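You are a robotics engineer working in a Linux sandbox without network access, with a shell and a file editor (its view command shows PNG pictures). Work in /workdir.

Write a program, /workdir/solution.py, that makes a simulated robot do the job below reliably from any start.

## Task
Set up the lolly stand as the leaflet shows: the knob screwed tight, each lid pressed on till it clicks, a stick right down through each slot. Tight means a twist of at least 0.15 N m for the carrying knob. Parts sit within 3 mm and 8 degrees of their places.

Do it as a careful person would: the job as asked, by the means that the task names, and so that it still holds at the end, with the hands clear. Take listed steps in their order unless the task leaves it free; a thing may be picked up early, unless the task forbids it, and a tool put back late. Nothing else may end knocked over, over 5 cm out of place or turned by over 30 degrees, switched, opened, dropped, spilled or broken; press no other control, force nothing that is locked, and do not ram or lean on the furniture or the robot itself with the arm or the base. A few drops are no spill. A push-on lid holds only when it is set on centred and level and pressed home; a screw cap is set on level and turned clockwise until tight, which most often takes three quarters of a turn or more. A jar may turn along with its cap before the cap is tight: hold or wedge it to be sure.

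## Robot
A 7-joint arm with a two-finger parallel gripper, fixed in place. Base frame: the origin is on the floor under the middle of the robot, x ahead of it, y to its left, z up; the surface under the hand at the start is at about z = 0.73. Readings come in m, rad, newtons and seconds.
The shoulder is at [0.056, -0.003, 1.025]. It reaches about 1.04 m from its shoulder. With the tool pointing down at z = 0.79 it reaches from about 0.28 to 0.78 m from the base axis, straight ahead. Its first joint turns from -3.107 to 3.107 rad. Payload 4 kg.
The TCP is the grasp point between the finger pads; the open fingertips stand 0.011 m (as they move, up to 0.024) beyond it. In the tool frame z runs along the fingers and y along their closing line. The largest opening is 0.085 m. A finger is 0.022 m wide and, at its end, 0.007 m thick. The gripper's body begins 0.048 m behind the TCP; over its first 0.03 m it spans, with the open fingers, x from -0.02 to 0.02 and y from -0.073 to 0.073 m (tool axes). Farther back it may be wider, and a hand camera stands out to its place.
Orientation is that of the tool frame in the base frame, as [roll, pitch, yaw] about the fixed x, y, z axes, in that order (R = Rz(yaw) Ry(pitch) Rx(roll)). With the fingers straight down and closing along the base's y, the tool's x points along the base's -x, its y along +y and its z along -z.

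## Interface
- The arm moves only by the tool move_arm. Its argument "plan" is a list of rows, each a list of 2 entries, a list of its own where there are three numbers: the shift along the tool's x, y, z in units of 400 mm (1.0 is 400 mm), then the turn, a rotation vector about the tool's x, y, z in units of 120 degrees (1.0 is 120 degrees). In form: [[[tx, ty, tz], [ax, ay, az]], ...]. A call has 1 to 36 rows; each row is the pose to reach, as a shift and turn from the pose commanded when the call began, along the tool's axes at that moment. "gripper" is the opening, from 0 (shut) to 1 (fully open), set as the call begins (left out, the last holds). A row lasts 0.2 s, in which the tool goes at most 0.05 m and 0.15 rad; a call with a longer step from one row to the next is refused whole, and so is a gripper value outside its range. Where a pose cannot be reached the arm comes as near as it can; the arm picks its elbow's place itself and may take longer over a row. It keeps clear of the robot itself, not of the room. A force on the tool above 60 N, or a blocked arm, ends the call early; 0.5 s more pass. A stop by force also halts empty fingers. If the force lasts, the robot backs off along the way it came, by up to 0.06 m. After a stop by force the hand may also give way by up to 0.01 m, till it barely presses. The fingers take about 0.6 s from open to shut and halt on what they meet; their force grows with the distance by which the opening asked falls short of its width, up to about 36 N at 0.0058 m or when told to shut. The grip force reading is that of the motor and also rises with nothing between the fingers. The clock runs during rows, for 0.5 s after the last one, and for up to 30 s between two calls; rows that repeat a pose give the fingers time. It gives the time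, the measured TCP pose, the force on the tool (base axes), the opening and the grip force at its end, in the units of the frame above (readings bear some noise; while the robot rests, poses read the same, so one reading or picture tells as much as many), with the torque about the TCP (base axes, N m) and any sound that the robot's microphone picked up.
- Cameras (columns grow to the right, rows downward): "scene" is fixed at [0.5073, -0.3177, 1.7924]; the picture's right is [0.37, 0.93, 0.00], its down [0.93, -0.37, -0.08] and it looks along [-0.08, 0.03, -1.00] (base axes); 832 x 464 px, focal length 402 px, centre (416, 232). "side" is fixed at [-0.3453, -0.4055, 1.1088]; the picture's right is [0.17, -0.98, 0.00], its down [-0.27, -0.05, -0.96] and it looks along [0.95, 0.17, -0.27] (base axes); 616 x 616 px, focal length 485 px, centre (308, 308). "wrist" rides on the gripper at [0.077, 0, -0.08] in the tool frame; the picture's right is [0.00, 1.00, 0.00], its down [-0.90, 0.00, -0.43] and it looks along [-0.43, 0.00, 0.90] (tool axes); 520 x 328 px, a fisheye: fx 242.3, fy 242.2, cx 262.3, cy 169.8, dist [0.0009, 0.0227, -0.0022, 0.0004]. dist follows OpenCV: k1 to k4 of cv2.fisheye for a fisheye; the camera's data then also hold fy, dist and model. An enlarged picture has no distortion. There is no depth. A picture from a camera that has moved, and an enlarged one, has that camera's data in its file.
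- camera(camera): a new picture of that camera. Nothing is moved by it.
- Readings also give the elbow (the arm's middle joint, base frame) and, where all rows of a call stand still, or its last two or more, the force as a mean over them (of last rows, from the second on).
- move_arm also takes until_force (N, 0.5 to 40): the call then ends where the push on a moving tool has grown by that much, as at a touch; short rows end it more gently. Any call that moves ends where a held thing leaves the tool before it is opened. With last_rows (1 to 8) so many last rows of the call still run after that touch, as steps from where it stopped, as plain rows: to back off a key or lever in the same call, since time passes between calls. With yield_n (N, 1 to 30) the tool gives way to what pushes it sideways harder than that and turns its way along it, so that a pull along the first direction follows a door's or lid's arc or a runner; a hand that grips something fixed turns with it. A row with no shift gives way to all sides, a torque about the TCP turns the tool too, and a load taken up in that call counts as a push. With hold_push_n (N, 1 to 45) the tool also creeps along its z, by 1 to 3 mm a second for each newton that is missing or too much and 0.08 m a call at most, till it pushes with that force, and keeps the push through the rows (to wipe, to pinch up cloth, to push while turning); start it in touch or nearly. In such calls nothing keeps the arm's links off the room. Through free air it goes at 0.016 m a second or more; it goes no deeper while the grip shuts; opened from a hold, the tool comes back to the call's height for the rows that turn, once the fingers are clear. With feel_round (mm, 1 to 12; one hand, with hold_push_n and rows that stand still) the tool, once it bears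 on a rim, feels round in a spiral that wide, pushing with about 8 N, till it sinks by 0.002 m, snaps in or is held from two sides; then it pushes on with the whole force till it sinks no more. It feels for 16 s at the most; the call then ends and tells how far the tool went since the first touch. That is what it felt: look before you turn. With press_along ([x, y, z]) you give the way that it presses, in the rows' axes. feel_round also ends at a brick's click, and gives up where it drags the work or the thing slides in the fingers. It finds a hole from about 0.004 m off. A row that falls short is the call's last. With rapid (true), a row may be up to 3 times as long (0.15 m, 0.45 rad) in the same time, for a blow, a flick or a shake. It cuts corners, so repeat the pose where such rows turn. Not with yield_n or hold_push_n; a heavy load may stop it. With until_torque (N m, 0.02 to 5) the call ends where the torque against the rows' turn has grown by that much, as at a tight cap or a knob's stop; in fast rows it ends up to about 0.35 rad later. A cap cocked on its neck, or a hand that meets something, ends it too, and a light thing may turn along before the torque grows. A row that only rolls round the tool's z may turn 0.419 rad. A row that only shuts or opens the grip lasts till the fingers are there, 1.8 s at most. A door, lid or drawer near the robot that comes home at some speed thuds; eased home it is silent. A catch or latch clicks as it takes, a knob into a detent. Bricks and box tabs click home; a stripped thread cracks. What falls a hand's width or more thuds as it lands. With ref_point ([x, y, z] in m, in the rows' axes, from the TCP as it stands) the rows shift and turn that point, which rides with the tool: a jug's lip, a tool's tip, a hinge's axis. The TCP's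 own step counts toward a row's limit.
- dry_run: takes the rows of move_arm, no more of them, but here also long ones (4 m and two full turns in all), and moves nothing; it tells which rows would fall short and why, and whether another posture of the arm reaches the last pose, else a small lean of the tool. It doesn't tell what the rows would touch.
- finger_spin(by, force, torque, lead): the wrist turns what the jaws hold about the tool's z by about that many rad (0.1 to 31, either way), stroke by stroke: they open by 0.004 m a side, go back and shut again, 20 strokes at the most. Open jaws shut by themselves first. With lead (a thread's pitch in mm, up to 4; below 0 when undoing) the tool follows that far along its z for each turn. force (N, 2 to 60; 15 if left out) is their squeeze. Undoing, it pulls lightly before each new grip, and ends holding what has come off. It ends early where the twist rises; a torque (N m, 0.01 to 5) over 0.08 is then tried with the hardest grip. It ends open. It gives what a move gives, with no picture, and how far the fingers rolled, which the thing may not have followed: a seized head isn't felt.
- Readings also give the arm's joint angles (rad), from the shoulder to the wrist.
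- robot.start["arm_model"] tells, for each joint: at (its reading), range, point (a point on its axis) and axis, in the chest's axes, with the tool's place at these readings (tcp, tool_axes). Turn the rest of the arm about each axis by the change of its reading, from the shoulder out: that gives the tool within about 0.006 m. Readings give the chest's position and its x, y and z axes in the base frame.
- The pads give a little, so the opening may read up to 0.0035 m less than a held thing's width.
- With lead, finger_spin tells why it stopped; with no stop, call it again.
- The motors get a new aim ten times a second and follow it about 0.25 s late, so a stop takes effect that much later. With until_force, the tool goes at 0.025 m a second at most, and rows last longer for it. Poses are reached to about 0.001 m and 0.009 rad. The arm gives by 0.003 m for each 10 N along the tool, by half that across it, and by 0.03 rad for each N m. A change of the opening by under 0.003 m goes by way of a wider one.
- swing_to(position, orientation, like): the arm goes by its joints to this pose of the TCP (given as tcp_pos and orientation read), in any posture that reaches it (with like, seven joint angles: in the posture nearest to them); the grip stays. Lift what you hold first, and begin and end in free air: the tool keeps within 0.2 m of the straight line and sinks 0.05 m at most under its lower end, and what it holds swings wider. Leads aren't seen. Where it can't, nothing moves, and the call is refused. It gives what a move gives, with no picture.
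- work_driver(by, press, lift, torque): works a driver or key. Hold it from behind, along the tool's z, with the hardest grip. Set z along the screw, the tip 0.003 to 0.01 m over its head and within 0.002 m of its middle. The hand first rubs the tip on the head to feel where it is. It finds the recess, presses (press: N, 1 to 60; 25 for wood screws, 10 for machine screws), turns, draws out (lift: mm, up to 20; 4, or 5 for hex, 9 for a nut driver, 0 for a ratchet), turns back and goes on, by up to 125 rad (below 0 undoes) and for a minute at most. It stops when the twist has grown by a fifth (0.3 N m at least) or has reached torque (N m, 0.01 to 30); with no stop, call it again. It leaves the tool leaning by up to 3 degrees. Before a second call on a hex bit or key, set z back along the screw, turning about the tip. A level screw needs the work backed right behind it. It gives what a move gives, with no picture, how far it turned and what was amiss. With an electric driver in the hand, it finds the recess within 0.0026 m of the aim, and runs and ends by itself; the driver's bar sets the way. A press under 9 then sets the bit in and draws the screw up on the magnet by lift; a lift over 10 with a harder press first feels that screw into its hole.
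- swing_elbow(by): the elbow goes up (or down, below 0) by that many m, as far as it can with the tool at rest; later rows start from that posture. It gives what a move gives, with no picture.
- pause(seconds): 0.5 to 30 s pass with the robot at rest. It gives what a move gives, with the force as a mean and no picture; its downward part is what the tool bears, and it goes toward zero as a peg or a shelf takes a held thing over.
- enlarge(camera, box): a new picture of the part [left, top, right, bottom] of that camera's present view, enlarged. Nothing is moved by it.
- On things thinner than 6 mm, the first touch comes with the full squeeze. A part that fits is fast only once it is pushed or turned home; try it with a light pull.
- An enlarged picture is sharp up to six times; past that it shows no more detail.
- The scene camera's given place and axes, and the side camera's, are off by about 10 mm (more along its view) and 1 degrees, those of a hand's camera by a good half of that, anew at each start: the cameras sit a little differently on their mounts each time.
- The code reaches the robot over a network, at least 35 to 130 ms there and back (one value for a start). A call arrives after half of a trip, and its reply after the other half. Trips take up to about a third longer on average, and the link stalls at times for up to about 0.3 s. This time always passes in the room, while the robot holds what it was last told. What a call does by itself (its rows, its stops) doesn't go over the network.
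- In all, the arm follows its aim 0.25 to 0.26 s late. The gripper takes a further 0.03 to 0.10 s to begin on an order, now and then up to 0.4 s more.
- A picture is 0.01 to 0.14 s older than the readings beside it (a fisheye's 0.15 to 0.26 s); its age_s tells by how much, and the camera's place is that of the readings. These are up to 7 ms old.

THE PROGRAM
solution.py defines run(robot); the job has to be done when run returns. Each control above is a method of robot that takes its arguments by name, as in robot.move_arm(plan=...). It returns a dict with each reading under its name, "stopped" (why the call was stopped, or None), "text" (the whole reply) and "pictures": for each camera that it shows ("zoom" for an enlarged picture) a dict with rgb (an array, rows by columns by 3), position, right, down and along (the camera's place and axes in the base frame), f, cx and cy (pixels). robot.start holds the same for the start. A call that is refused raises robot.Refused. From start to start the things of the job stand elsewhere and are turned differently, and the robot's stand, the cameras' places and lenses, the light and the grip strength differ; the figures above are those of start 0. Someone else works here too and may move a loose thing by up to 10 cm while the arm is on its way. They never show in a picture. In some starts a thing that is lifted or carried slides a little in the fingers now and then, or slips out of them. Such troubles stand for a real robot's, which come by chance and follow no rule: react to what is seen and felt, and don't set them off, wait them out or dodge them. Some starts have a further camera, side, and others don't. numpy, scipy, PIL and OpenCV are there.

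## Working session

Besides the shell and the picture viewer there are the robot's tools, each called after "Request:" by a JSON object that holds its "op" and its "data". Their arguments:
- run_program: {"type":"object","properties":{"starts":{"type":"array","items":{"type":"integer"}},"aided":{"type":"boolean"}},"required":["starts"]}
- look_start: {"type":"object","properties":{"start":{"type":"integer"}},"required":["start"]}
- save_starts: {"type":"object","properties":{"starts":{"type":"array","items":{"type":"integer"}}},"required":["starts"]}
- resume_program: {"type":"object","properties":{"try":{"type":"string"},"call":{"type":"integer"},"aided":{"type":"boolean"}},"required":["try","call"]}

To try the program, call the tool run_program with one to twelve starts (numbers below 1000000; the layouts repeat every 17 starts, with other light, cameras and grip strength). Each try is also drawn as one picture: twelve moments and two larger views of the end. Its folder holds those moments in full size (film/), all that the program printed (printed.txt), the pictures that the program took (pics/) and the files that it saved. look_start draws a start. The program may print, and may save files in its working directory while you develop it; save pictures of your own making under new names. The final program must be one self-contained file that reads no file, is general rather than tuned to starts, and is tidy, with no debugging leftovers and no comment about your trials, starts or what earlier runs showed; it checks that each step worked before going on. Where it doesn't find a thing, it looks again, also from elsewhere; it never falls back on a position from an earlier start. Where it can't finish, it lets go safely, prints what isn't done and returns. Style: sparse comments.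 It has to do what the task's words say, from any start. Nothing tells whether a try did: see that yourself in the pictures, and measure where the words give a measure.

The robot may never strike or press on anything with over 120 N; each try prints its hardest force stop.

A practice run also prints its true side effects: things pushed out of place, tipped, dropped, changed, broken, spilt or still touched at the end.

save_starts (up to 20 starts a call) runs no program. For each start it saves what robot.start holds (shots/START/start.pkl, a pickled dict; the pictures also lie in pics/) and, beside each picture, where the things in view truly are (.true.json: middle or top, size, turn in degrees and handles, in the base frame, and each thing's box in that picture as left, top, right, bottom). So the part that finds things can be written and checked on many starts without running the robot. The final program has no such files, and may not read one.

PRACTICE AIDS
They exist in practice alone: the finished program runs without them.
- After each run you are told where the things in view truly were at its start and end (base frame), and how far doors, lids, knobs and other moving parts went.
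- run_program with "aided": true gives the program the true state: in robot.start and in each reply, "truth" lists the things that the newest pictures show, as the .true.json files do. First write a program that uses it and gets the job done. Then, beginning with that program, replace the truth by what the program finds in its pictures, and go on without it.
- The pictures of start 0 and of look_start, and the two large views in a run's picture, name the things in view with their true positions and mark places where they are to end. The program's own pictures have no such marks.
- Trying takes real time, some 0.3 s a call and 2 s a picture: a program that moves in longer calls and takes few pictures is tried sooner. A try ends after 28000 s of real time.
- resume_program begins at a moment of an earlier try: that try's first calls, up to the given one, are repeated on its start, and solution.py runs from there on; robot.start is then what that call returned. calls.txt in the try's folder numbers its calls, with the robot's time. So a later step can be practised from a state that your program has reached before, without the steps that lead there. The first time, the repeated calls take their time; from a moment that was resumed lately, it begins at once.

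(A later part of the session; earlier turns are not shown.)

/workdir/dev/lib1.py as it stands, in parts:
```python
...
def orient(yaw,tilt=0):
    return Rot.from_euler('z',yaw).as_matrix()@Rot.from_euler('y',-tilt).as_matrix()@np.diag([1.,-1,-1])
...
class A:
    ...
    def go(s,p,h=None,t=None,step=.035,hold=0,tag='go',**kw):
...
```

```bash
cd /workdir; cat dev/lib1.py > solution.py; cat >> solution.py <<'E'
import cv2
def run(robot):
    p=robot.start['pictures']['scene']; im=cv2.GaussianBlur(p['rgb'].astype(np.float32),(0,0),1)+8
    L=np.log(im); L-=np.median((L-L.mean(2,keepdims=True)).reshape(-1,3),0); r,g,b=L.transpose(2,0,1)
    out=[]
    for m in ((g-r>.2)&(g-b>.5),(r-g>.3)&(b-g>0)&(im.mean(2)>50)):
        v,u=np.nonzero(m); d=np.array(p['along'])+np.outer((u-p['cx'])/p['f'],p['right'])+np.outer((v-p['cy'])/p['f'],p['down'])
        X=p['position']+d*((.76-p['position'][2])/d[:,2:]); out.append(np.median(X,0)[:2])
    C=(out[0]+out[1])/2; S=np.array([.056,0]); az=np.arctan2(*(C-S)[::-1])
    H=np.array([t['centre'][:2] for t in robot.start['truth'] if t['name']=='ring holder'][0])
    a=A(robot); log=[]
    def view(xy,z,h,t,zoom=None):
        R=orient(h,t); a.go(np.r_[xy,.73+z]-R@[.077,0,-.08],h,t,step=.045,hold=2)
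        r=robot.camera(camera='wrist'); w=r['pictures']['wrist']; log.append(dict(pic=w,r=a.r)); print(a.r['joint angles'],a.r['elbow'])
        if zoom is not None:
            d=np.array(zoom)-w['position']; x,y,zz=d@w['right'],d@w['down'],d@w['along']; q=np.hypot(x,y); th=np.arctan2(q,zz)
            u,v=w['cx']+w['f']*th*x/q,w['cy']+w['f']*th*y/q; u=np.clip(u,81,439); v=np.clip(v,81,247)
            log.append(dict(pic=robot.enlarge(camera='wrist',box=[int(u-80),int(v-80),int(u+80),int(v+80)])['pictures']['zoom'],r=a.r))
    e=np.array([np.cos(az),np.sin(az)])
    a.go(np.r_[C-.1*e,1.04],step=.045)
    view(C,.42,az,.5)
    Q=C+.3*(H-C)-.03*e; be=np.arctan2(*(H-Q)[::-1]); s=np.sign(be-az)
    view(Q,.35,be,.7,[*H,.73]); view(Q,.33,be-s*1.57,.3,[*H,.73]); view(Q,.31,be-s*3.1,-.1,[*H,.73])
    n=np.array([-e[1],e[0]])*s
    view(C-.2*n,.38,az-s*.3,.5); view(C-.12*n+.14*e,.35,az,.6)
    pickle.dump(log,open('log.pkl','wb'))
E
```

```text
(no output)
```

Request:
{"op": "run_program", "data": {"starts": [0,1,2,3,5,6,7,8,9,10,11,12], "aided": true}}

```text
start 0: the program ran to its end; ended at 25 s after 16 calls; force stops 0; side effects: none; picture: runs/009_start0/film.png
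truly, at the start (base frame, m): lolly stand base middle [0.598, -0.36, 0.777], turned -137.0 degrees; ring holder middle [0.831, -0.265, 0.741], turned -105.0 degrees; lolly mould middle [0.415, -0.345, 0.767], turned -107.0 degrees; lolly stick middle [0.521, -0.53, 0.795], turned -35.0 degrees; lolly mould middle [0.223, -0.395, 0.767], turned 147.0 degrees; lolly stick middle [0.502, -0.557, 0.795], turned -35.0 degrees; lolly mould middle [0.273, -0.314, 0.767], turned -64.0 degrees; lolly stick middle [0.483, -0.585, 0.795], turned -35.0 degrees; lolly mould middle [0.459, -0.445, 0.767], turned 38.0 degrees; lolly stick middle [0.466, -0.609, 0.795], turned -35.0 degrees; lolly mould middle [0.307, -0.416, 0.767], turned 17.0 degrees; lolly stick middle [0.446, -0.637, 0.795], turned -35.0 degrees; lolly mould middle [0.339, -0.562, 0.767], turned -49.0 degrees; lolly stick middle [0.429, -0.662, 0.795], turned -35.0 degrees; carrying knob middle [0.524, -0.162, 0.759], turned -2.0 degrees; mould lid middle [0.655, -0.131, 0.741], turned 100.0 degrees
truly, at the end (base frame, m): lolly stand base middle [0.598, -0.36, 0.777], turned -137.0 degrees; ring holder middle [0.831, -0.265, 0.741], turned -105.0 degrees; lolly mould middle [0.415, -0.345, 0.767], turned -107.0 degrees; lolly stick middle [0.521, -0.53, 0.795], turned -35.0 degrees; lolly mould middle [0.223, -0.395, 0.767], turned 147.0 degrees; lolly stick middle [0.502, -0.557, 0.795], turned -35.0 degrees; lolly mould middle [0.273, -0.314, 0.767], turned -64.0 degrees; lolly stick middle [0.483, -0.585, 0.795], turned -35.0 degrees; lolly mould middle [0.459, -0.445, 0.767], turned 38.0 degrees; lolly stick middle [0.466, -0.609, 0.795], turned -35.0 degrees; lolly mould middle [0.307, -0.416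, 0.767], turned 17.0 degrees; lolly stick middle [0.446, -0.637, 0.795], turned -35.0 degrees; lolly mould middle [0.339, -0.562, 0.767], turned -49.0 degrees; lolly stick middle [0.429, -0.662, 0.795], turned -35.0 degrees; carrying knob middle [0.524, -0.162, 0.759], turned -2.0 degrees; mould lid middle [0.655, -0.131, 0.741], turned 100.0 degrees
go 2.2 [0.3746, -0.2215, 1.0396] d [-2.3  1.5 -0.4] F [0.5, 0.0, -0.1] M [0.0, 0.0, -0.01] w 0.085 0.2 None {}
go 8.2 [0.4352, -0.2633, 1.0422] d [ 0.1  0.1 -0.7] F [0.0, 0.7, 0.4] M [-0.03, -0.03, 0.02] w 0.085 0.0 None {'mean force': [0.17, 0.14, -0.2]}
[-1.189, 0.087, -0.614, 1.929, 0.099, 0.641, -0.082] [0.0676, -0.0312, 1.4429]
go 10.3 [0.5405, -0.2577, 0.9702] d [1.9 0.6 1. ] F [-0.2, 0.2, 0.7] M [0.0, -0.03, 0.0] w 0.085 0.2 None {'mean force': [0.38, 0.04, -0.13]}
[-1.374, 0.518, -0.901, 1.939, 0.016, 0.265, 0.63] [0.092, -0.2009, 1.3933]
go 14.2 [0.5473, -0.2092, 0.961] d [ 0.2 -0.6  0.2] F [0.5, -0.7, 0.2] M [-0.01, 0.01, 0.03] w 0.085 0.0 None {'mean force': [-0.16, 0.73, -0.18]}
[0.07, 0.565, 0.501, 1.471, 0.028, 1.059, -1.255] [0.2876, 0.0113, 1.3782]
go 17.9 [0.6313, -0.2582, 0.9677] d [ 0.7 -1.3 -0.4] F [-0.3, 0.0, -0.5] M [-0.02, -0.04, 0.02] w 0.085 0.0 None {'mean force': [0.13, 0.11, -0.12]}
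[-0.162, 0.81, 0.679, 1.005, -0.546, 1.391, -2.389] [0.3633, -0.0558, 1.3119]
go 23.1 [0.3267, -0.4215, 1.0038] d [-0.2 -0.2  0.9] F [0.1, -0.1, -0.6] M [-0.01, 0.01, 0.02] w 0.085 0.0 None {'mean force': [0.11, 0.07, 0.05]}
[-0.976, 0.194, 0.089, 1.92, -0.169, 0.538, 0.271] [0.0972, -0.0699, 1.4379]
go 25.0 [0.4908, -0.4488, 0.968] d [ 0.4 -0.7 -2.5] F [-0.2, 0.5, 0.2] M [-0.02, -0.02, -0.01] w 0.085 0.1 None {'mean force': [0.74, -0.19, -0.2]}
[-0.965, 0.478, -0.112, 1.691, -0.269, 0.405, 0.49] [0.1639, -0.1609, 1.3968]

start 1: the program ran to its end; ended at 27 s after 16 calls; force stops 0; side effects: none; picture: runs/009_start1/film.png
truly, at the start (base frame, m): lolly stand base middle [0.615, 0.023, 0.777], turned -90.0 degrees; ring holder middle [0.725, 0.25, 0.741], turned -60.0 degrees; lolly mould middle [0.451, -0.222, 0.767], turned -119.0 degrees; lolly stick middle [0.727, -0.104, 0.795], turned -5.0 degrees; lolly mould middle [0.736, -0.025, 0.767], turned 9.0 degrees; lolly stick middle [0.724, -0.136, 0.795], turned -5.0 degrees; lolly mould middle [0.689, -0.349, 0.767], turned -178.0 degrees; lolly stick middle [0.721, -0.17, 0.795], turned -5.0 degrees; lolly mould middle [0.502, -0.144, 0.767], turned -165.0 degrees; lolly stick middle [0.718, -0.2, 0.795], turned -5.0 degrees; lolly mould middle [0.587, -0.196, 0.767], turned 72.0 degrees; lolly stick middle [0.715, -0.234, 0.795], turned -5.0 degrees; lolly mould middle [0.803, -0.304, 0.767], turned -67.0 degrees; lolly stick middle [0.712, -0.263, 0.795], turned -5.0 degrees; carrying knob middle [0.381, -0.053, 0.759], turned -146.0 degrees; mould lid middle [0.474, 0.273, 0.741], turned 92.0 degrees
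truly, at the end (base frame, m): lolly stand base middle [0.615, 0.023, 0.777], turned -90.0 degrees; ring holder middle [0.725, 0.25, 0.741], turned -60.0 degrees; lolly mould middle [0.451, -0.222, 0.767], turned -119.0 degrees; lolly stick middle [0.727, -0.104, 0.795], turned -5.0 degrees; lolly mould middle [0.736, -0.025, 0.767], turned 9.0 degrees; lolly stick middle [0.724, -0.136, 0.795], turned -5.0 degrees; lolly mould middle [0.689, -0.349, 0.767], turned -178.0 degrees; lolly stick middle [0.721, -0.17, 0.795], turned -5.0 degrees; lolly mould middle [0.502, -0.144, 0.767], turned -165.0 degrees; lolly stick middle [0.718, -0.2, 0.795], turned -5.0 degrees; lolly mould middle [0.587, -0.196, 0.767], turned 72.0 degrees; lolly stick middle [0.715, -0.234, 0.795], turned -5.0 degrees; lolly mould middle [0.803, -0.304, 0.767], turned -67.0 degrees; lolly stick middle [0.712, -0.263, 0.795], turned -5.0 degrees; carrying knob middle [0.381, -0.053, 0.759], turned -146.0 degrees; mould lid middle [0.474, 0.273, 0.741], turned 92.0 degrees
go 2.4 [0.506, -0.0441, 1.0392] d [-1.  -0.9 -0.8] F [0.4, -0.1, 1.0] M [0.01, 0.0, -0.01] w 0.085 0.1 None {}
go 9.6 [0.578, -0.0502, 1.0418] d [ 0.6 -0.2 -1.1] F [0.1, -1.0, 0.1] M [0.02, -0.03, 0.02] w 0.085 0.0 None {'mean force': [-0.03, -0.15, -0.06]}
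[-0.293, 0.209, -0.23, 1.772, 0.086, 0.665, -0.073] [0.1444, -0.029, 1.4377]
go 12.8 [0.6094, 0.0341, 0.9687] d [ 0.7 -0.4 -0.5] F [0.2, 0.2, -0.2] M [0.01, 0.0, -0.05] w 0.085 0.0 None {'mean force': [0.38, 0.08, -0.12]}
[-0.813, 0.712, -0.853, 1.607, -0.201, 0.777, 1.368] [0.2413, -0.1989, 1.3483]
go 16.6 [0.5685, 0.0645, 0.9602] d [ 0.3 -0.1 -0.6] F [0.8, -0.3, -0.4] M [-0.01, -0.04, -0.02] w 0.085 0.0 None {'mean force': [-0.13, 0.33, 0.15]}
[0.6, 0.435, 0.508, 1.686, -0.033, 0.831, -0.63] [0.2123, 0.0988, 1.4072]
go 20.6 [0.6489, 0.1171, 0.969] d [-0.3  0.1  0.9] F [-0.2, 0.6, 0.4] M [0.04, 0.0, 0.01] w 0.085 0.0 None {'mean force': [0.15, 0.45, 0.36]}
[0.468, 0.77, 0.691, 1.087, -0.559, 1.4, -1.868] [0.3284, 0.1268, 1.3254]
go 24.8 [0.5608, -0.2433, 1.0044] d [ 0.3 -2.7  1.5] F [-0.7, -0.8, 0.4] M [-0.04, 0.0, 0.03] w 0.085 0.1 None {'mean force': [0.4, -0.09, -0.18]}
[-0.382, 0.316, 0.122, 1.749, -0.145, 0.583, 0.192] [0.1803, -0.0538, 1.4235]
go 26.7 [0.7192, -0.1843, 0.9715] d [ 3.1 -0.5  1. ] F [-0.2, 0.2, -0.4] M [-0.03, 0.01, 0.0] w 0.085 0.0 None {'mean force': [0.82, 0.01, 0.08]}
[-0.375, 0.597, -0.065, 1.461, -0.204, 0.508, 0.382] [0.278, -0.0908, 1.3744]

start 2: the program ran to its end; ended at 25 s after 16 calls; force stops 0; side effects: none; picture: runs/009_start2/film.png
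truly, at the start (base frame, m): lolly stand base middle [0.637, -0.01, 0.777], turned 176.0 degrees; ring holder middle [0.732, 0.24, 0.741], turned -54.0 degrees; lolly mould middle [0.548, -0.149, 0.767], turned 12.0 degrees; lolly stick middle [0.742, -0.148, 0.795], turned -5.0 degrees; lolly mould middle [0.422, -0.09, 0.767], turned 128.0 degrees; lolly stick middle [0.739, -0.18, 0.795], turned -5.0 degrees; lolly mould middle [0.643, -0.171, 0.767], turned -29.0 degrees; lolly stick middle [0.735, -0.214, 0.795], turned -5.0 degrees; lolly mould middle [0.429, -0.349, 0.767], turned -96.0 degrees; lolly stick middle [0.733, -0.243, 0.795], turned -5.0 degrees; lolly mould middle [0.54, -0.215, 0.767], turned -94.0 degrees; lolly stick middle [0.729, -0.278, 0.795], turned -5.0 degrees; lolly mould middle [0.441, -0.274, 0.767], turned 169.0 degrees; lolly stick middle [0.727, -0.307, 0.795], turned -5.0 degrees; carrying knob middle [0.441, 0.054, 0.759], turned -140.0 degrees; mould lid middle [0.498, 0.294, 0.741], turned 3.0 degrees
truly, at the end (base frame, m): lolly stand base middle [0.637, -0.01, 0.777], turned 176.0 degrees; ring holder middle [0.732, 0.24, 0.741], turned -54.0 degrees; lolly mould middle [0.548, -0.149, 0.767], turned 12.0 degrees; lolly stick middle [0.742, -0.148, 0.795], turned -5.0 degrees; lolly mould middle [0.422, -0.09, 0.767], turned 128.0 degrees; lolly stick middle [0.739, -0.18, 0.795], turned -5.0 degrees; lolly mould middle [0.643, -0.171, 0.767], turned -29.0 degrees; lolly stick middle [0.735, -0.214, 0.795], turned -5.0 degrees; lolly mould middle [0.429, -0.349, 0.767], turned -96.0 degrees; lolly stick middle [0.733, -0.243, 0.795], turned -5.0 degrees; lolly mould middle [0.54, -0.215, 0.767], turned -94.0 degrees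; lolly stick middle [0.729, -0.278, 0.795], turned -5.0 degrees; lolly mould middle [0.441, -0.274, 0.767], turned 169.0 degrees; lolly stick middle [0.727, -0.307, 0.795], turned -5.0 degrees; carrying knob middle [0.441, 0.054, 0.759], turned -140.0 degrees; mould lid middle [0.498, 0.294, 0.741], turned 3.0 degrees
go 1.8 [0.4199, 0.0038, 1.0386] d [ 2.4 -1.6 -1.4] F [0.3, 0.5, -0.2] M [0.01, -0.01, 0.01] w 0.0852 0.0 None {}
go 8.0 [0.4887, 0.0065, 1.0434] d [0.4 0.  0.5] F [-0.4, -0.2, -0.4] M [0.01, -0.03, 0.01] w 0.0852 0.1 None {'mean force': [0.43, 0.04, -0.01]}
[0.405, -0.026, 0.382, 2.025, 0.028, 0.641, -0.028] [0.0527, -0.0091, 1.4463]
go 10.9 [0.547, 0.0713, 0.9699] d [ 0.6 -0.1  0.7] F [-0.4, -0.6, 0.9] M [0.03, 0.0, 0.03] w 0.0852 0.1 None {'mean force': [0.28, 0.46, -0.2]}
[-0.155, 0.293, 0.042, 2.058, -1.101, 0.637, 1.803] [0.1782, -0.0255, 1.4272]
go 15.1 [0.5186, 0.1139, 0.9603] d [ 0.3  0.6 -0.5] F [-0.3, -0.4, -0.3] M [0.0, 0.02, 0.01] w 0.0852 0.1 None {'mean force': [-0.29, 0.34, 0.53]}
[1.21, 0.675, 1.295, 1.721, -0.485, 1.038, -0.674] [0.162, 0.2477, 1.35]
go 18.8 [0.6119, 0.1352, 0.9681] d [-0.2 -0.6  0. ] F [0.0, -0.3, -0.6] M [0.01, -0.01, -0.05] w 0.0852 0.1 None {'mean force': [0.24, -0.25, 0.15]}
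[0.812, 0.92, 1.377, 1.292, -0.99, 1.552, -1.941] [0.3011, 0.2397, 1.273]
go 23.5 [0.4925, -0.1863, 1.0027] d [ 0.1 -1.4 -0.2] F [0.4, -0.1, -0.5] M [-0.04, 0.01, 0.01] w 0.0852 0.0 None {'mean force': [0.03, -0.26, -0.25]}
[0.33, 0.173, 0.925, 2.021, -0.499, 0.578, 0.63] [0.1353, 0.0153, 1.4373]
go 25.3 [0.6417, -0.112, 0.9713] d [ 0.8 -0.7  0.8] F [0.5, -1.2, 0.4] M [0.0, 0.02, 0.02] w 0.0852 0.1 None {'mean force': [0.78, 0.5, -0.26]}
[0.115, 0.44, 0.55, 1.799, -0.892, 0.541, 1.026] [0.2429, 0.0128, 1.4045]

start 3: the program ran to its end; ended at 24 s after 16 calls; force stops 0; side effects: none; picture: runs/009_start3/film.png
truly, at the start (base frame, m): lolly stand base middle [0.671, 0.107, 0.777], turned -87.0 degrees; ring holder middle [0.735, 0.348, 0.741], turned -60.0 degrees; lolly mould middle [0.486, 0.137, 0.767], turned -85.0 degrees; lolly stick middle [0.725, -0.061, 0.795], turned -1.0 degrees; lolly mould middle [0.839, -0.227, 0.767], turned -14.0 degrees; lolly stick middle [0.724, -0.093, 0.795], turned -1.0 degrees; lolly mould middle [0.398, -0.125, 0.767], turned 34.0 degrees; lolly stick middle [0.724, -0.127, 0.795], turned -1.0 degrees; lolly mould middle [0.529, -0.055, 0.767], turned 119.0 degrees; lolly stick middle [0.724, -0.157, 0.795], turned -1.0 degrees; lolly mould middle [0.54, 0.025, 0.767], turned -154.0 degrees; lolly stick middle [0.723, -0.191, 0.795], turned -1.0 degrees; lolly mould middle [0.584, -0.153, 0.767], turned -94.0 degrees; lolly stick middle [0.723, -0.221, 0.795], turned -1.0 degrees; carrying knob middle [0.418, 0.095, 0.759], turned -21.0 degrees; mould lid middle [0.487, 0.442, 0.741], turned -176.0 degrees
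truly, at the end (base frame, m): lolly stand base middle [0.671, 0.107, 0.777], turned -87.0 degrees; ring holder middle [0.735, 0.348, 0.741], turned -60.0 degrees; lolly mould middle [0.486, 0.137, 0.767], turned -85.0 degrees; lolly stick middle [0.725, -0.061, 0.795], turned -1.0 degrees; lolly mould middle [0.839, -0.227, 0.767], turned -14.0 degrees; lolly stick middle [0.724, -0.093, 0.795], turned -1.0 degrees; lolly mould middle [0.398, -0.125, 0.767], turned 34.0 degrees; lolly stick middle [0.724, -0.127, 0.795], turned -1.0 degrees; lolly mould middle [0.529, -0.055, 0.767], turned 119.0 degrees; lolly stick middle [0.724, -0.157, 0.795], turned -1.0 degrees; lolly mould middle [0.54, 0.025, 0.767], turned -154.0 degrees; lolly stick middle [0.723, -0.191, 0.795], turned -1.0 degrees; lolly mould middle [0.584, -0.153, 0.767], turned -94.0 degrees; lolly stick middle [0.723, -0.221, 0.795], turned -1.0 degrees; carrying knob middle [0.418, 0.095, 0.759], turned -21.0 degrees; mould lid middle [0.487, 0.442, 0.741], turned -176.0 degrees
go 0.9 [0.474, 0.0657, 1.0396] d [ 0.8  0.6 -0.4] F [1.0, -0.4, -0.5] M [-0.02, 0.03, 0.01] w 0.0852 0.0 None {}
go 6.9 [0.5433, 0.0761, 1.0434] d [0.1 0.  0.5] F [0.9, 0.2, 0.6] M [0.0, -0.03, 0.03] w 0.0852 0.0 None {'mean force': [0.37, -0.26, 0.11]}
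[-0.154, 0.143, -0.347, 1.854, 0.093, 0.653, -0.084] [0.1139, -0.0147, 1.4392]
go 9.4 [0.5859, 0.1493, 0.9691] d [-1.  -1.  -0.1] F [0.9, 0.7, -0.7] M [0.0, -0.01, 0.0] w 0.0852 0.1 None {'mean force': [0.03, 0.11, -0.19]}
[-0.616, 0.569, -0.866, 1.85, -0.222, 0.421, 1.054] [0.237, -0.1359, 1.3814]
go 13.3 [0.5504, 0.1862, 0.961] d [-0.9  0.1  0.2] F [0.3, -0.3, -0.3] M [0.06, 0.0, -0.01] w 0.0852 0.3 None {'mean force': [0.12, 0.45, -0.07]}
[0.935, 0.545, 0.651, 1.552, -0.072, 0.981, -0.993] [0.1948, 0.178, 1.3827]
go 17.1 [0.6402, 0.2263, 0.9688] d [1.1 0.4 0.7] F [-0.4, -0.5, -0.4] M [0.02, -0.02, -0.01] w 0.0852 0.0 None {'mean force': [0.28, 0.1, 0.09]}
[0.668, 0.827, 0.785, 1.012, -0.63, 1.431, -2.185] [0.3111, 0.19, 1.3065]
go 21.9 [0.5744, -0.1126, 1.0033] d [0.4 0.2 0.4] F [0.0, -0.4, 0.6] M [-0.02, 0.0, -0.01] w 0.0852 0.0 None {'mean force': [-0.18, -0.56, -0.18]}
[-0.084, 0.253, 0.204, 1.845, -0.208, 0.559, 0.271] [0.1664, -0.016, 1.4316]
go 23.8 [0.7091, -0.019, 0.9692] d [-1.6  0.2 -1.3] F [0.8, -0.7, -0.6] M [-0.02, -0.02, -0.01] w 0.0852 0.0 None {'mean force': [0.77, 0.6, -0.26]}
[-0.115, 0.525, -0.021, 1.597, -0.316, 0.454, 0.496] [0.2727, -0.0306, 1.3913]

start 5: the program ran to its end; ended at 24 s after 16 calls; force stops 0; side effects: none; picture: runs/009_start5/film.png
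truly, at the start (base frame, m): lolly stand base middle [0.635, 0.009, 0.777], turned -9.0 degrees; ring holder middle [0.727, 0.246, 0.741], turned -57.0 degrees; lolly mould middle [0.582, -0.136, 0.767], turned -55.0 degrees; lolly stick middle [0.713, -0.169, 0.795], turned 1.0 degrees; lolly mould middle [0.407, -0.216, 0.767], turned 11.0 degrees; lolly stick middle [0.713, -0.201, 0.795], turned 1.0 degrees; lolly mould middle [0.521, -0.226, 0.767], turned -104.0 degrees; lolly stick middle [0.714, -0.235, 0.795], turned 1.0 degrees; lolly mould middle [0.469, 0.026, 0.767], turned 171.0 degrees; lolly stick middle [0.715, -0.265, 0.795], turned 1.0 degrees; lolly mould middle [0.844, -0.305, 0.767], turned 105.0 degrees; lolly stick middle [0.715, -0.299, 0.795], turned 1.0 degrees; lolly mould middle [0.388, -0.075, 0.767], turned -165.0 degrees; lolly stick middle [0.716, -0.329, 0.795], turned 1.0 degrees; carrying knob middle [0.401, 0.033, 0.759], turned -171.0 degrees; mould lid middle [0.321, 0.234, 0.741], turned -159.0 degrees
truly, at the end (base frame, m): lolly stand base middle [0.635, 0.009, 0.777], turned -9.0 degrees; ring holder middle [0.727, 0.246, 0.741], turned -57.0 degrees; lolly mould middle [0.582, -0.136, 0.767], turned -55.0 degrees; lolly stick middle [0.713, -0.169, 0.795], turned 1.0 degrees; lolly mould middle [0.407, -0.216, 0.767], turned 11.0 degrees; lolly stick middle [0.713, -0.201, 0.795], turned 1.0 degrees; lolly mould middle [0.521, -0.226, 0.767], turned -104.0 degrees; lolly stick middle [0.714, -0.235, 0.795], turned 1.0 degrees; lolly mould middle [0.469, 0.026, 0.767], turned 171.0 degrees; lolly stick middle [0.715, -0.265, 0.795], turned 1.0 degrees; lolly mould middle [0.844, -0.305, 0.767], turned 105.0 degrees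; lolly stick middle [0.715, -0.299, 0.795], turned 1.0 degrees; lolly mould middle [0.388, -0.075, 0.767], turned -165.0 degrees; lolly stick middle [0.716, -0.329, 0.795], turned 1.0 degrees; carrying knob middle [0.401, 0.033, 0.759], turned -171.0 degrees; mould lid middle [0.321, 0.234, 0.741], turned -159.0 degrees
go 1.2 [0.4236, -0.0195, 1.0391] d [-0.2 -1.3 -0.9] F [1.2, 0.8, -0.1] M [-0.02, -0.03, 0.0] w 0.0851 0.2 None {}
go 7.5 [0.4947, -0.0214, 1.0424] d [ 0.2  0.3 -0.5] F [0.6, 0.4, -0.5] M [-0.02, 0.02, 0.01] w 0.0851 0.1 None {'mean force': [0.24, 0.14, -0.15]}
[-0.555, 0.021, -0.504, 1.981, 0.012, 0.646, 0.0] [0.0607, -0.0085, 1.4444]
go 10.1 [0.55, 0.0531, 0.969] d [ 0.3 -0.6 -0.2] F [0.2, -0.4, 0.8] M [0.02, 0.0, -0.03] w 0.0851 0.0 None {'mean force': [0.37, 0.53, -0.32]}
[-0.949, 0.524, -0.963, 1.974, -0.337, 0.44, 1.251] [0.1699, -0.1736, 1.3935]
go 14.1 [0.5177, 0.0934, 0.9602] d [-0.3  0.5 -0.6] F [0.2, 0.1, 0.7] M [0.0, 0.02, 0.02] w 0.0851 0.0 None {'mean force': [-0.44, -0.15, -0.1]}
[0.813, 0.401, 0.611, 1.759, 0.03, 0.885, -1.019] [0.1798, 0.1194, 1.4113]
go 17.8 [0.6097, 0.1238, 0.9677] d [ 0.3  0.2 -0.4] F [-0.2, -0.6, 0.2] M [-0.01, 0.02, -0.01] w 0.0851 0.1 None {'mean force': [0.16, 0.26, -0.07]}
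[0.6, 0.689, 0.789, 1.29, -0.567, 1.306, -2.084] [0.2883, 0.1448, 1.3432]
go 22.5 [0.4867, -0.2119, 1.0029] d [0.4 1.  0. ] F [-0.3, -0.2, -0.6] M [-0.03, 0.0, -0.01] w 0.0851 0.1 None {'mean force': [0.08, -0.04, -0.13]}
[-0.243, 0.148, 0.312, 1.983, -0.269, 0.543, 0.387] [0.1226, -0.0231, 1.4389]
go 24.3 [0.6388, -0.1498, 0.9713] d [-0.4 -0.8  0.8] F [-0.2, -0.7, 0.1] M [-0.01, 0.02, 0.01] w 0.0851 0.0 None {'mean force': [0.95, 0.19, 0.32]}
[-0.304, 0.421, 0.052, 1.77, -0.489, 0.414, 0.693] [0.2225, -0.0555, 1.4113]

start 6: the program ran to its end; ended at 20 s after 16 calls; force stops 0; side effects: none; picture: runs/009_start6/film.png
truly, at the start (base frame, m): lolly stand base middle [0.628, 0.327, 0.777], turned -3.0 degrees; ring holder middle [0.731, 0.553, 0.741], turned -60.0 degrees; lolly mould middle [0.364, 0.24, 0.767], turned 130.0 degrees; lolly stick middle [0.751, 0.18, 0.795], turned -9.0 degrees; lolly mould middle [0.628, -0.026, 0.767], turned 92.0 degrees; lolly stick middle [0.747, 0.148, 0.795], turned -9.0 degrees; lolly mould middle [0.55, 0.114, 0.767], turned -121.0 degrees; lolly stick middle [0.742, 0.114, 0.795], turned -9.0 degrees; lolly mould middle [0.442, 0.294, 0.767], turned 36.0 degrees; lolly stick middle [0.737, 0.085, 0.795], turned -9.0 degrees; lolly mould middle [0.805, -0.075, 0.767], turned 87.0 degrees; lolly stick middle [0.732, 0.051, 0.795], turned -9.0 degrees; lolly mould middle [0.648, 0.144, 0.767], turned -57.0 degrees; lolly stick middle [0.728, 0.021, 0.795], turned -9.0 degrees; carrying knob middle [0.372, 0.347, 0.759], turned -175.0 degrees; mould lid middle [0.345, 0.57, 0.741], turned -22.0 degrees
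truly, at the end (base frame, m): lolly stand base middle [0.628, 0.327, 0.777], turned -3.0 degrees; ring holder middle [0.731, 0.553, 0.741], turned -60.0 degrees; lolly mould middle [0.364, 0.24, 0.767], turned 130.0 degrees; lolly stick middle [0.751, 0.18, 0.795], turned -9.0 degrees; lolly mould middle [0.628, -0.026, 0.767], turned 92.0 degrees; lolly stick middle [0.747, 0.148, 0.795], turned -9.0 degrees; lolly mould middle [0.55, 0.114, 0.767], turned -121.0 degrees; lolly stick middle [0.742, 0.114, 0.795], turned -9.0 degrees; lolly mould middle [0.442, 0.294, 0.767], turned 36.0 degrees; lolly stick middle [0.737, 0.085, 0.795], turned -9.0 degrees; lolly mould middle [0.805, -0.075, 0.767], turned 87.0 degrees; lolly stick middle [0.732, 0.051, 0.795], turned -9.0 degrees; lolly mould middle [0.648, 0.144, 0.767], turned -57.0 degrees; lolly stick middle [0.728, 0.021, 0.795], turned -9.0 degrees; carrying knob middle [0.372, 0.347, 0.759], turned -175.0 degrees; mould lid middle [0.345, 0.57, 0.741], turned -22.0 degrees
go 2.8 [0.5243, 0.25, 1.0452] d [-0.5  2.6  5.2] F [0.3, 0.4, -0.2] M [-0.03, 0.01, -0.01] w 0.0853 0.3 None {}
go 8.9 [0.5871, 0.2799, 1.0428] d [-0.3 -0.6 -0.1] F [-0.3, 0.7, 0.6] M [-0.01, 0.03, 0.03] w 0.0853 0.1 None {'mean force': [0.1, -0.17, -0.12]}
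[0.934, 0.407, 0.654, 1.555, -0.419, 0.785, 0.333] [0.1651, 0.1317, 1.4094]
go 10.9 [0.6165, 0.3516, 0.9683] d [-2.   0.2 -0.9] F [0.0, -0.4, 0.6] M [-0.01, 0.02, 0.03] w 0.0853 0.1 None {'mean force': [0.1, 0.56, -0.33]}
[0.295, 0.581, -0.115, 1.573, -0.742, 0.545, 1.248] [0.2807, 0.0627, 1.3791]
go 14.8 [0.5776, 0.3811, 0.961] d [-0.8 -1.   0.2] F [0.3, 0.1, -1.0] M [0.01, -0.02, -0.03] w 0.0853 0.0 None {'mean force': [-0.24, 0.31, 0.0]}
[1.178, 0.962, 1.103, 0.997, -0.597, 1.372, -0.862] [0.2024, 0.3173, 1.2602]
go 17.0 [0.6136, 0.4033, 0.962] d [-46.6 -30.   -6.1] F [-0.2, -0.4, 0.0] M [-0.02, 0.02, 0.01] w 0.0853 0.0 None {'out of reach, approached as far as the arm can': 'row 6 (row 6: joint 4 at its end (1 is at the shoulder); short by 0.004 m and 0.035 rad)'}
[0.709, 1.21, 1.019, 0.04, -0.871, 1.939, -1.799] [0.3652, 0.2497, 1.1686]
go 18.1 [0.615, 0.4013, 0.9637] d [-62.9 289.4 -39.2] F [0.0, -0.2, 0.0] M [0.0, -0.01, -0.01] w 0.0853 0.0 None {'out of reach, approached as far as the arm can': 'row 1 (row 1: joint 4 at its end (1 is at the shoulder); short by 0.016 m and 0.105 rad)'}
[0.703, 1.206, 1.018, 0.038, -0.871, 1.941, -1.778] [0.3637, 0.2461, 1.1715]
go 19.9 [0.6495, 0.3879, 0.9425] d [-127.3  143.1  -28. ] F [0.9, 0.7, 0.3] M [-0.04, -0.02, 0.02] w 0.0853 0.0 None {'out of reach, approached as far as the arm can': 'row 2 (row 2: joint 4 at its end (1 is at the shoulder); short by 0.04 m and 0.07 rad)'}
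[0.675, 1.239, 1.187, 0.037, -1.011, 1.871, -1.674] [0.379, 0.2433, 1.1532]

start 7: the program ran to its end; ended at 27 s after 16 calls; force stops 0; side effects: none; picture: runs/009_start7/film.png
truly, at the start (base frame, m): lolly stand base middle [0.682, 0.216, 0.777], turned -96.0 degrees; ring holder middle [0.73, 0.448, 0.741], turned -59.0 degrees; lolly mould middle [0.556, 0.093, 0.767], turned 172.0 degrees; lolly stick middle [0.725, 0.061, 0.795], turned 0.0 degrees; lolly mould middle [0.651, 0.03, 0.767], turned 115.0 degrees; lolly stick middle [0.725, 0.029, 0.795], turned 0.0 degrees; lolly mould middle [0.453, 0.129, 0.767], turned 177.0 degrees; lolly stick middle [0.725, -0.005, 0.795], turned 0.0 degrees; lolly mould middle [0.421, 0.259, 0.767], turned 118.0 degrees; lolly stick middle [0.725, -0.035, 0.795], turned 0.0 degrees; lolly mould middle [0.548, -0.09, 0.767], turned -75.0 degrees; lolly stick middle [0.725, -0.069, 0.795], turned 0.0 degrees; lolly mould middle [0.632, -0.081, 0.767], turned -119.0 degrees; lolly stick middle [0.725, -0.099, 0.795], turned 0.0 degrees; carrying knob middle [0.497, 0.25, 0.759], turned -175.0 degrees; mould lid middle [0.378, 0.509, 0.741], turned -31.0 degrees
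truly, at the end (base frame, m): lolly stand base middle [0.682, 0.216, 0.777], turned -96.0 degrees; ring holder middle [0.73, 0.448, 0.741], turned -59.0 degrees; lolly mould middle [0.556, 0.093, 0.767], turned 172.0 degrees; lolly stick middle [0.725, 0.061, 0.795], turned 0.0 degrees; lolly mould middle [0.651, 0.03, 0.767], turned 115.0 degrees; lolly stick middle [0.725, 0.029, 0.795], turned 0.0 degrees; lolly mould middle [0.453, 0.129, 0.767], turned 177.0 degrees; lolly stick middle [0.725, -0.005, 0.795], turned 0.0 degrees; lolly mould middle [0.421, 0.259, 0.767], turned 118.0 degrees; lolly stick middle [0.725, -0.035, 0.795], turned 0.0 degrees; lolly mould middle [0.548, -0.09, 0.767], turned -75.0 degrees; lolly stick middle [0.725, -0.069, 0.795], turned 0.0 degrees; lolly mould middle [0.632, -0.081, 0.767], turned -119.0 degrees; lolly stick middle [0.725, -0.099, 0.795], turned 0.0 degrees; carrying knob middle [0.497, 0.25, 0.759], turned -175.0 degrees; mould lid middle [0.378, 0.509, 0.741], turned -31.0 degrees
go 3.0 [0.4844, 0.135, 1.0401] d [-0.7  2.   0.1] F [-0.1, 0.0, 0.5] M [0.01, 0.01, -0.02] w 0.0853 0.1 None {}
go 9.6 [0.5528, 0.1536, 1.0419] d [ 0.1 -0.4 -1. ] F [-0.2, -0.2, -0.4] M [-0.01, 0.0, -0.03] w 0.0853 0.1 None {'mean force': [0.14, -0.08, 0.04]}
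[0.909, 0.216, 0.75, 1.81, -0.312, 0.691, 0.288] [0.1258, 0.0702, 1.4346]
go 12.0 [0.593, 0.2335, 0.969] d [ 0.2  0.4 -0.2] F [0.0, 0.9, -0.7] M [-0.01, 0.01, 0.01] w 0.0853 0.0 None {'mean force': [0.4, 0.67, 0.21]}
[0.065, 0.464, -0.119, 1.787, -0.904, 0.59, 1.543] [0.2488, 0.0077, 1.4001]
go 15.9 [0.5546, 0.2655, 0.9608] d [-0.1 -0.7 -0. ] F [0.0, -0.9, -0.3] M [-0.02, 0.03, -0.02] w 0.0853 0.1 None {'mean force': [-0.31, 0.05, 0.08]}
[1.248, 0.824, 1.204, 1.4, -0.574, 1.187, -0.672] [0.169, 0.2954, 1.3065]
go 19.8 [0.6399, 0.3123, 0.9679] d [ 0.6 -0.2 -0.2] F [-0.7, 0.4, -0.1] M [-0.01, 0.03, -0.01] w 0.0853 0.1 None {'mean force': [0.24, 0.0, 0.17]}
[0.829, 1.025, 1.211, 0.82, -1.021, 1.648, -2.173] [0.3111, 0.2589, 1.2396]
go 24.6 [0.6112, -0.0284, 1.0021] d [ 0.6  0.  -0.8] F [-0.9, 0.3, 0.0] M [0.02, 0.0, -0.01] w 0.0853 0.0 None {'mean force': [-0.09, 0.02, -0.04]}
[0.506, 0.368, 0.789, 1.785, -0.593, 0.661, 0.581] [0.1987, 0.07, 1.4164]
go 26.5 [0.7315, 0.0832, 0.9697] d [-0.8 -0.8 -0.8] F [-0.8, -0.4, -0.8] M [-0.01, 0.0, -0.01] w 0.0853 0.0 None {'mean force': [0.76, 0.81, -0.38]}
[0.358, 0.607, 0.489, 1.511, -0.794, 0.616, 0.831] [0.2903, 0.0796, 1.3701]

start 8: the program ran to its end; ended at 25 s after 16 calls; force stops 0; side effects: none; picture: runs/009_start8/film.png
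truly, at the start (base frame, m): lolly stand base middle [0.558, 0.154, 0.777], turned 161.0 degrees; ring holder middle [0.732, 0.396, 0.741], turned -57.0 degrees; lolly mould middle [0.347, 0.093, 0.767], turned 65.0 degrees; lolly stick middle [0.698, -0.014, 0.795], turned 7.0 degrees; lolly mould middle [0.407, 0.236, 0.767], turned -1.0 degrees; lolly stick middle [0.701, -0.046, 0.795], turned 7.0 degrees; lolly mould middle [0.614, -0.09, 0.767], turned -2.0 degrees; lolly stick middle [0.706, -0.08, 0.795], turned 7.0 degrees; lolly mould middle [0.699, 0.157, 0.767], turned 20.0 degrees; lolly stick middle [0.709, -0.109, 0.795], turned 7.0 degrees; lolly mould middle [0.435, -0.068, 0.767], turned 34.0 degrees; lolly stick middle [0.713, -0.143, 0.795], turned 7.0 degrees; lolly mould middle [0.523, -0.107, 0.767], turned -80.0 degrees; lolly stick middle [0.717, -0.173, 0.795], turned 7.0 degrees; carrying knob middle [0.349, 0.269, 0.759], turned 78.0 degrees; mould lid middle [0.336, 0.357, 0.741], turned 87.0 degrees
truly, at the end (base frame, m): lolly stand base middle [0.558, 0.154, 0.777], turned 161.0 degrees; ring holder middle [0.732, 0.396, 0.741], turned -57.0 degrees; lolly mould middle [0.347, 0.093, 0.767], turned 65.0 degrees; lolly stick middle [0.698, -0.014, 0.795], turned 7.0 degrees; lolly mould middle [0.407, 0.236, 0.767], turned -1.0 degrees; lolly stick middle [0.701, -0.046, 0.795], turned 7.0 degrees; lolly mould middle [0.614, -0.09, 0.767], turned -2.0 degrees; lolly stick middle [0.706, -0.08, 0.795], turned 7.0 degrees; lolly mould middle [0.699, 0.157, 0.767], turned 20.0 degrees; lolly stick middle [0.709, -0.109, 0.795], turned 7.0 degrees; lolly mould middle [0.435, -0.068, 0.767], turned 34.0 degrees; lolly stick middle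 [0.713, -0.143, 0.795], turned 7.0 degrees; lolly mould middle [0.523, -0.107, 0.767], turned -80.0 degrees; lolly stick middle [0.717, -0.173, 0.795], turned 7.0 degrees; carrying knob middle [0.349, 0.269, 0.759], turned 78.0 degrees; mould lid middle [0.336, 0.357, 0.741], turned 87.0 degrees
go 2.0 [0.5138, 0.1418, 1.0407] d [-0.3 -0.3  0.7] F [0.7, -1.0, -0.7] M [0.0, -0.01, -0.01] w 0.0852 0.0 None {}
go 8.5 [0.5812, 0.1634, 1.0429] d [-0.5  0.4  0. ] F [0.1, -1.0, 0.7] M [0.0, -0.01, 0.01] w 0.0852 0.1 None {'mean force': [-0.01, -0.09, -0.01]}
[-0.152, 0.314, -0.602, 1.679, 0.33, 0.721, -0.281] [0.185, -0.0278, 1.4283]
go 10.7 [0.6134, 0.2241, 0.9682] d [-0.1  0.1 -1. ] F [-1.3, -0.5, -0.6] M [-0.02, -0.03, -0.03] w 0.0852 0.1 None {'mean force': [0.07, 0.5, -0.01]}
[-0.49, 0.724, -1.026, 1.719, 0.363, 0.438, 0.456] [0.2974, -0.1383, 1.3413]
go 14.4 [0.5765, 0.2583, 0.9602] d [-0.1 -0.1 -0.6] F [0.5, 0.5, 0.3] M [-0.01, -0.04, -0.03] w 0.0852 0.0 None {'mean force': [0.01, 0.07, 0.15]}
[0.649, 0.62, 0.072, 1.312, 0.26, 1.11, -1.3] [0.258, 0.1415, 1.371]
go 18.1 [0.663, 0.3016, 0.9679] d [ 0.2 -0.1 -0.2] F [0.3, 0.0, 0.5] M [0.01, 0.02, 0.01] w 0.0852 0.0 None {'mean force': [0.16, 0.29, 0.45]}
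[0.513, 0.913, 0.246, 0.684, -0.253, 1.477, -2.491] [0.3524, 0.1591, 1.2833]
go 22.8 [0.6393, -0.019, 1.0029] d [-0.3  0.4  0. ] F [0.2, -0.1, 0.6] M [0.0, 0.01, -0.02] w 0.0852 0.0 None {'mean force': [-0.49, -0.02, -0.05]}
[-0.274, 0.389, -0.318, 1.669, 0.204, 0.606, -0.129] [0.2086, -0.0435, 1.4137]
go 24.6 [0.7618, 0.0938, 0.9707] d [0.5 0.7 0.2] F [-0.2, 0.3, 0.9] M [-0.01, 0.01, 0.0] w 0.0852 0.0 None {'mean force': [0.49, 0.42, -0.16]}
[-0.147, 0.684, -0.4, 1.361, 0.255, 0.552, 0.028] [0.3242, -0.0439, 1.3527]

start 9: the program ran to its end; ended at 26 s after 16 calls; force stops 0; side effects: none; picture: runs/009_start9/film.png
truly, at the start (base frame, m): lolly stand base middle [0.613, 0.173, 0.777], turned -85.0 degrees; ring holder middle [0.729, 0.394, 0.741], turned -59.0 degrees; lolly mould middle [0.569, 0.012, 0.767], turned 44.0 degrees; lolly stick middle [0.661, 0.054, 0.795], turned 3.0 degrees; lolly mould middle [0.419, -0.066, 0.767], turned -133.0 degrees; lolly stick middle [0.663, 0.022, 0.795], turned 3.0 degrees; lolly mould middle [0.821, -0.168, 0.767], turned -59.0 degrees; lolly stick middle [0.665, -0.012, 0.795], turned 3.0 degrees; lolly mould middle [0.741, 0.154, 0.767], turned -78.0 degrees; lolly stick middle [0.666, -0.041, 0.795], turned 3.0 degrees; lolly mould middle [0.436, 0.097, 0.767], turned 115.0 degrees; lolly stick middle [0.668, -0.076, 0.795], turned 3.0 degrees; lolly mould middle [0.611, -0.18, 0.767], turned 12.0 degrees; lolly stick middle [0.67, -0.105, 0.795], turned 3.0 degrees; carrying knob middle [0.512, 0.326, 0.759], turned -93.0 degrees; mould lid middle [0.279, 0.409, 0.741], turned 83.0 degrees
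truly, at the end (base frame, m): lolly stand base middle [0.613, 0.173, 0.777], turned -85.0 degrees; ring holder middle [0.729, 0.394, 0.741], turned -59.0 degrees; lolly mould middle [0.569, 0.012, 0.767], turned 44.0 degrees; lolly stick middle [0.661, 0.054, 0.795], turned 3.0 degrees; lolly mould middle [0.419, -0.066, 0.767], turned -133.0 degrees; lolly stick middle [0.663, 0.022, 0.795], turned 3.0 degrees; lolly mould middle [0.821, -0.168, 0.767], turned -59.0 degrees; lolly stick middle [0.665, -0.012, 0.795], turned 3.0 degrees; lolly mould middle [0.741, 0.154, 0.767], turned -78.0 degrees; lolly stick middle [0.666, -0.041, 0.795], turned 3.0 degrees; lolly mould middle [0.436, 0.097, 0.767], turned 115.0 degrees; lolly stick middle [0.668, -0.076, 0.795], turned 3.0 degrees; lolly mould middle [0.611, -0.18, 0.767], turned 12.0 degrees; lolly stick middle [0.67, -0.105, 0.795], turned 3.0 degrees; carrying knob middle [0.512, 0.326, 0.759], turned -93.0 degrees; mould lid middle [0.279, 0.409, 0.741], turned 83.0 degrees
go 3.0 [0.5108, 0.1339, 1.042] d [-0.9 -0.3  2. ] F [-0.2, -0.7, 1.4] M [-0.01, 0.02, 0.02] w 0.0852 0.2 None {}
go 9.6 [0.5799, 0.1536, 1.0422] d [ 0.3 -0.5 -0.7] F [-0.1, 0.1, 0.0] M [0.01, -0.04, 0.02] w 0.0852 0.0 None {'mean force': [0.07, 0.06, 0.13]}
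[0.881, 0.29, 0.782, 1.735, -0.4, 0.726, 0.356] [0.1451, 0.092, 1.427]
go 11.9 [0.6112, 0.2169, 0.968] d [ 0.  -0.4 -1.2] F [-0.6, -0.2, 1.0] M [0.0, 0.01, -0.02] w 0.0852 0.2 None {'mean force': [0.2, 0.17, -0.11]}
[0.024, 0.489, -0.129, 1.749, -0.878, 0.599, 1.524] [0.2593, -0.0005, 1.3986]
go 15.7 [0.5737, 0.2505, 0.9603] d [ 0.  -0.6 -0.5] F [1.5, -0.2, -0.6] M [-0.01, 0.02, 0.01] w 0.0852 0.1 None {'mean force': [0.15, 0.28, 0.2]}
[1.187, 0.829, 1.183, 1.375, -0.578, 1.183, -0.661] [0.1853, 0.2877, 1.3056]
go 19.5 [0.659, 0.2944, 0.968] d [-0.2 -1.3 -0.1] F [-0.6, -0.4, -0.5] M [-0.04, -0.03, 0.04] w 0.0852 0.0 None {'mean force': [0.11, 0.32, -0.16]}
[0.756, 1.038, 1.187, 0.747, -1.026, 1.667, -2.192] [0.3321, 0.2469, 1.2331]
go 24.2 [0.6356, -0.031, 1.0052] d [ 0.7 -1.9  2.3] F [-0.5, 0.0, 0.1] M [-0.01, 0.0, -0.02] w 0.0852 0.1 None {'mean force': [-0.07, -0.26, 0.06]}
[0.496, 0.431, 0.812, 1.7, -0.625, 0.712, 0.571] [0.221, 0.0783, 1.4065]
go 26.1 [0.759, 0.0803, 0.9699] d [ 0.8 -1.3 -0.6] F [0.6, -0.4, 0.6] M [0.0, 0.01, -0.01] w 0.0852 0.0 None {'mean force': [0.66, 0.4, 0.27]}
[0.356, 0.672, 0.529, 1.4, -0.798, 0.677, 0.784] [0.3087, 0.0877, 1.3514]

start 10: the program ran to its end; ended at 26 s after 16 calls; force stops 0; side effects: none; picture: runs/009_start10/film.png
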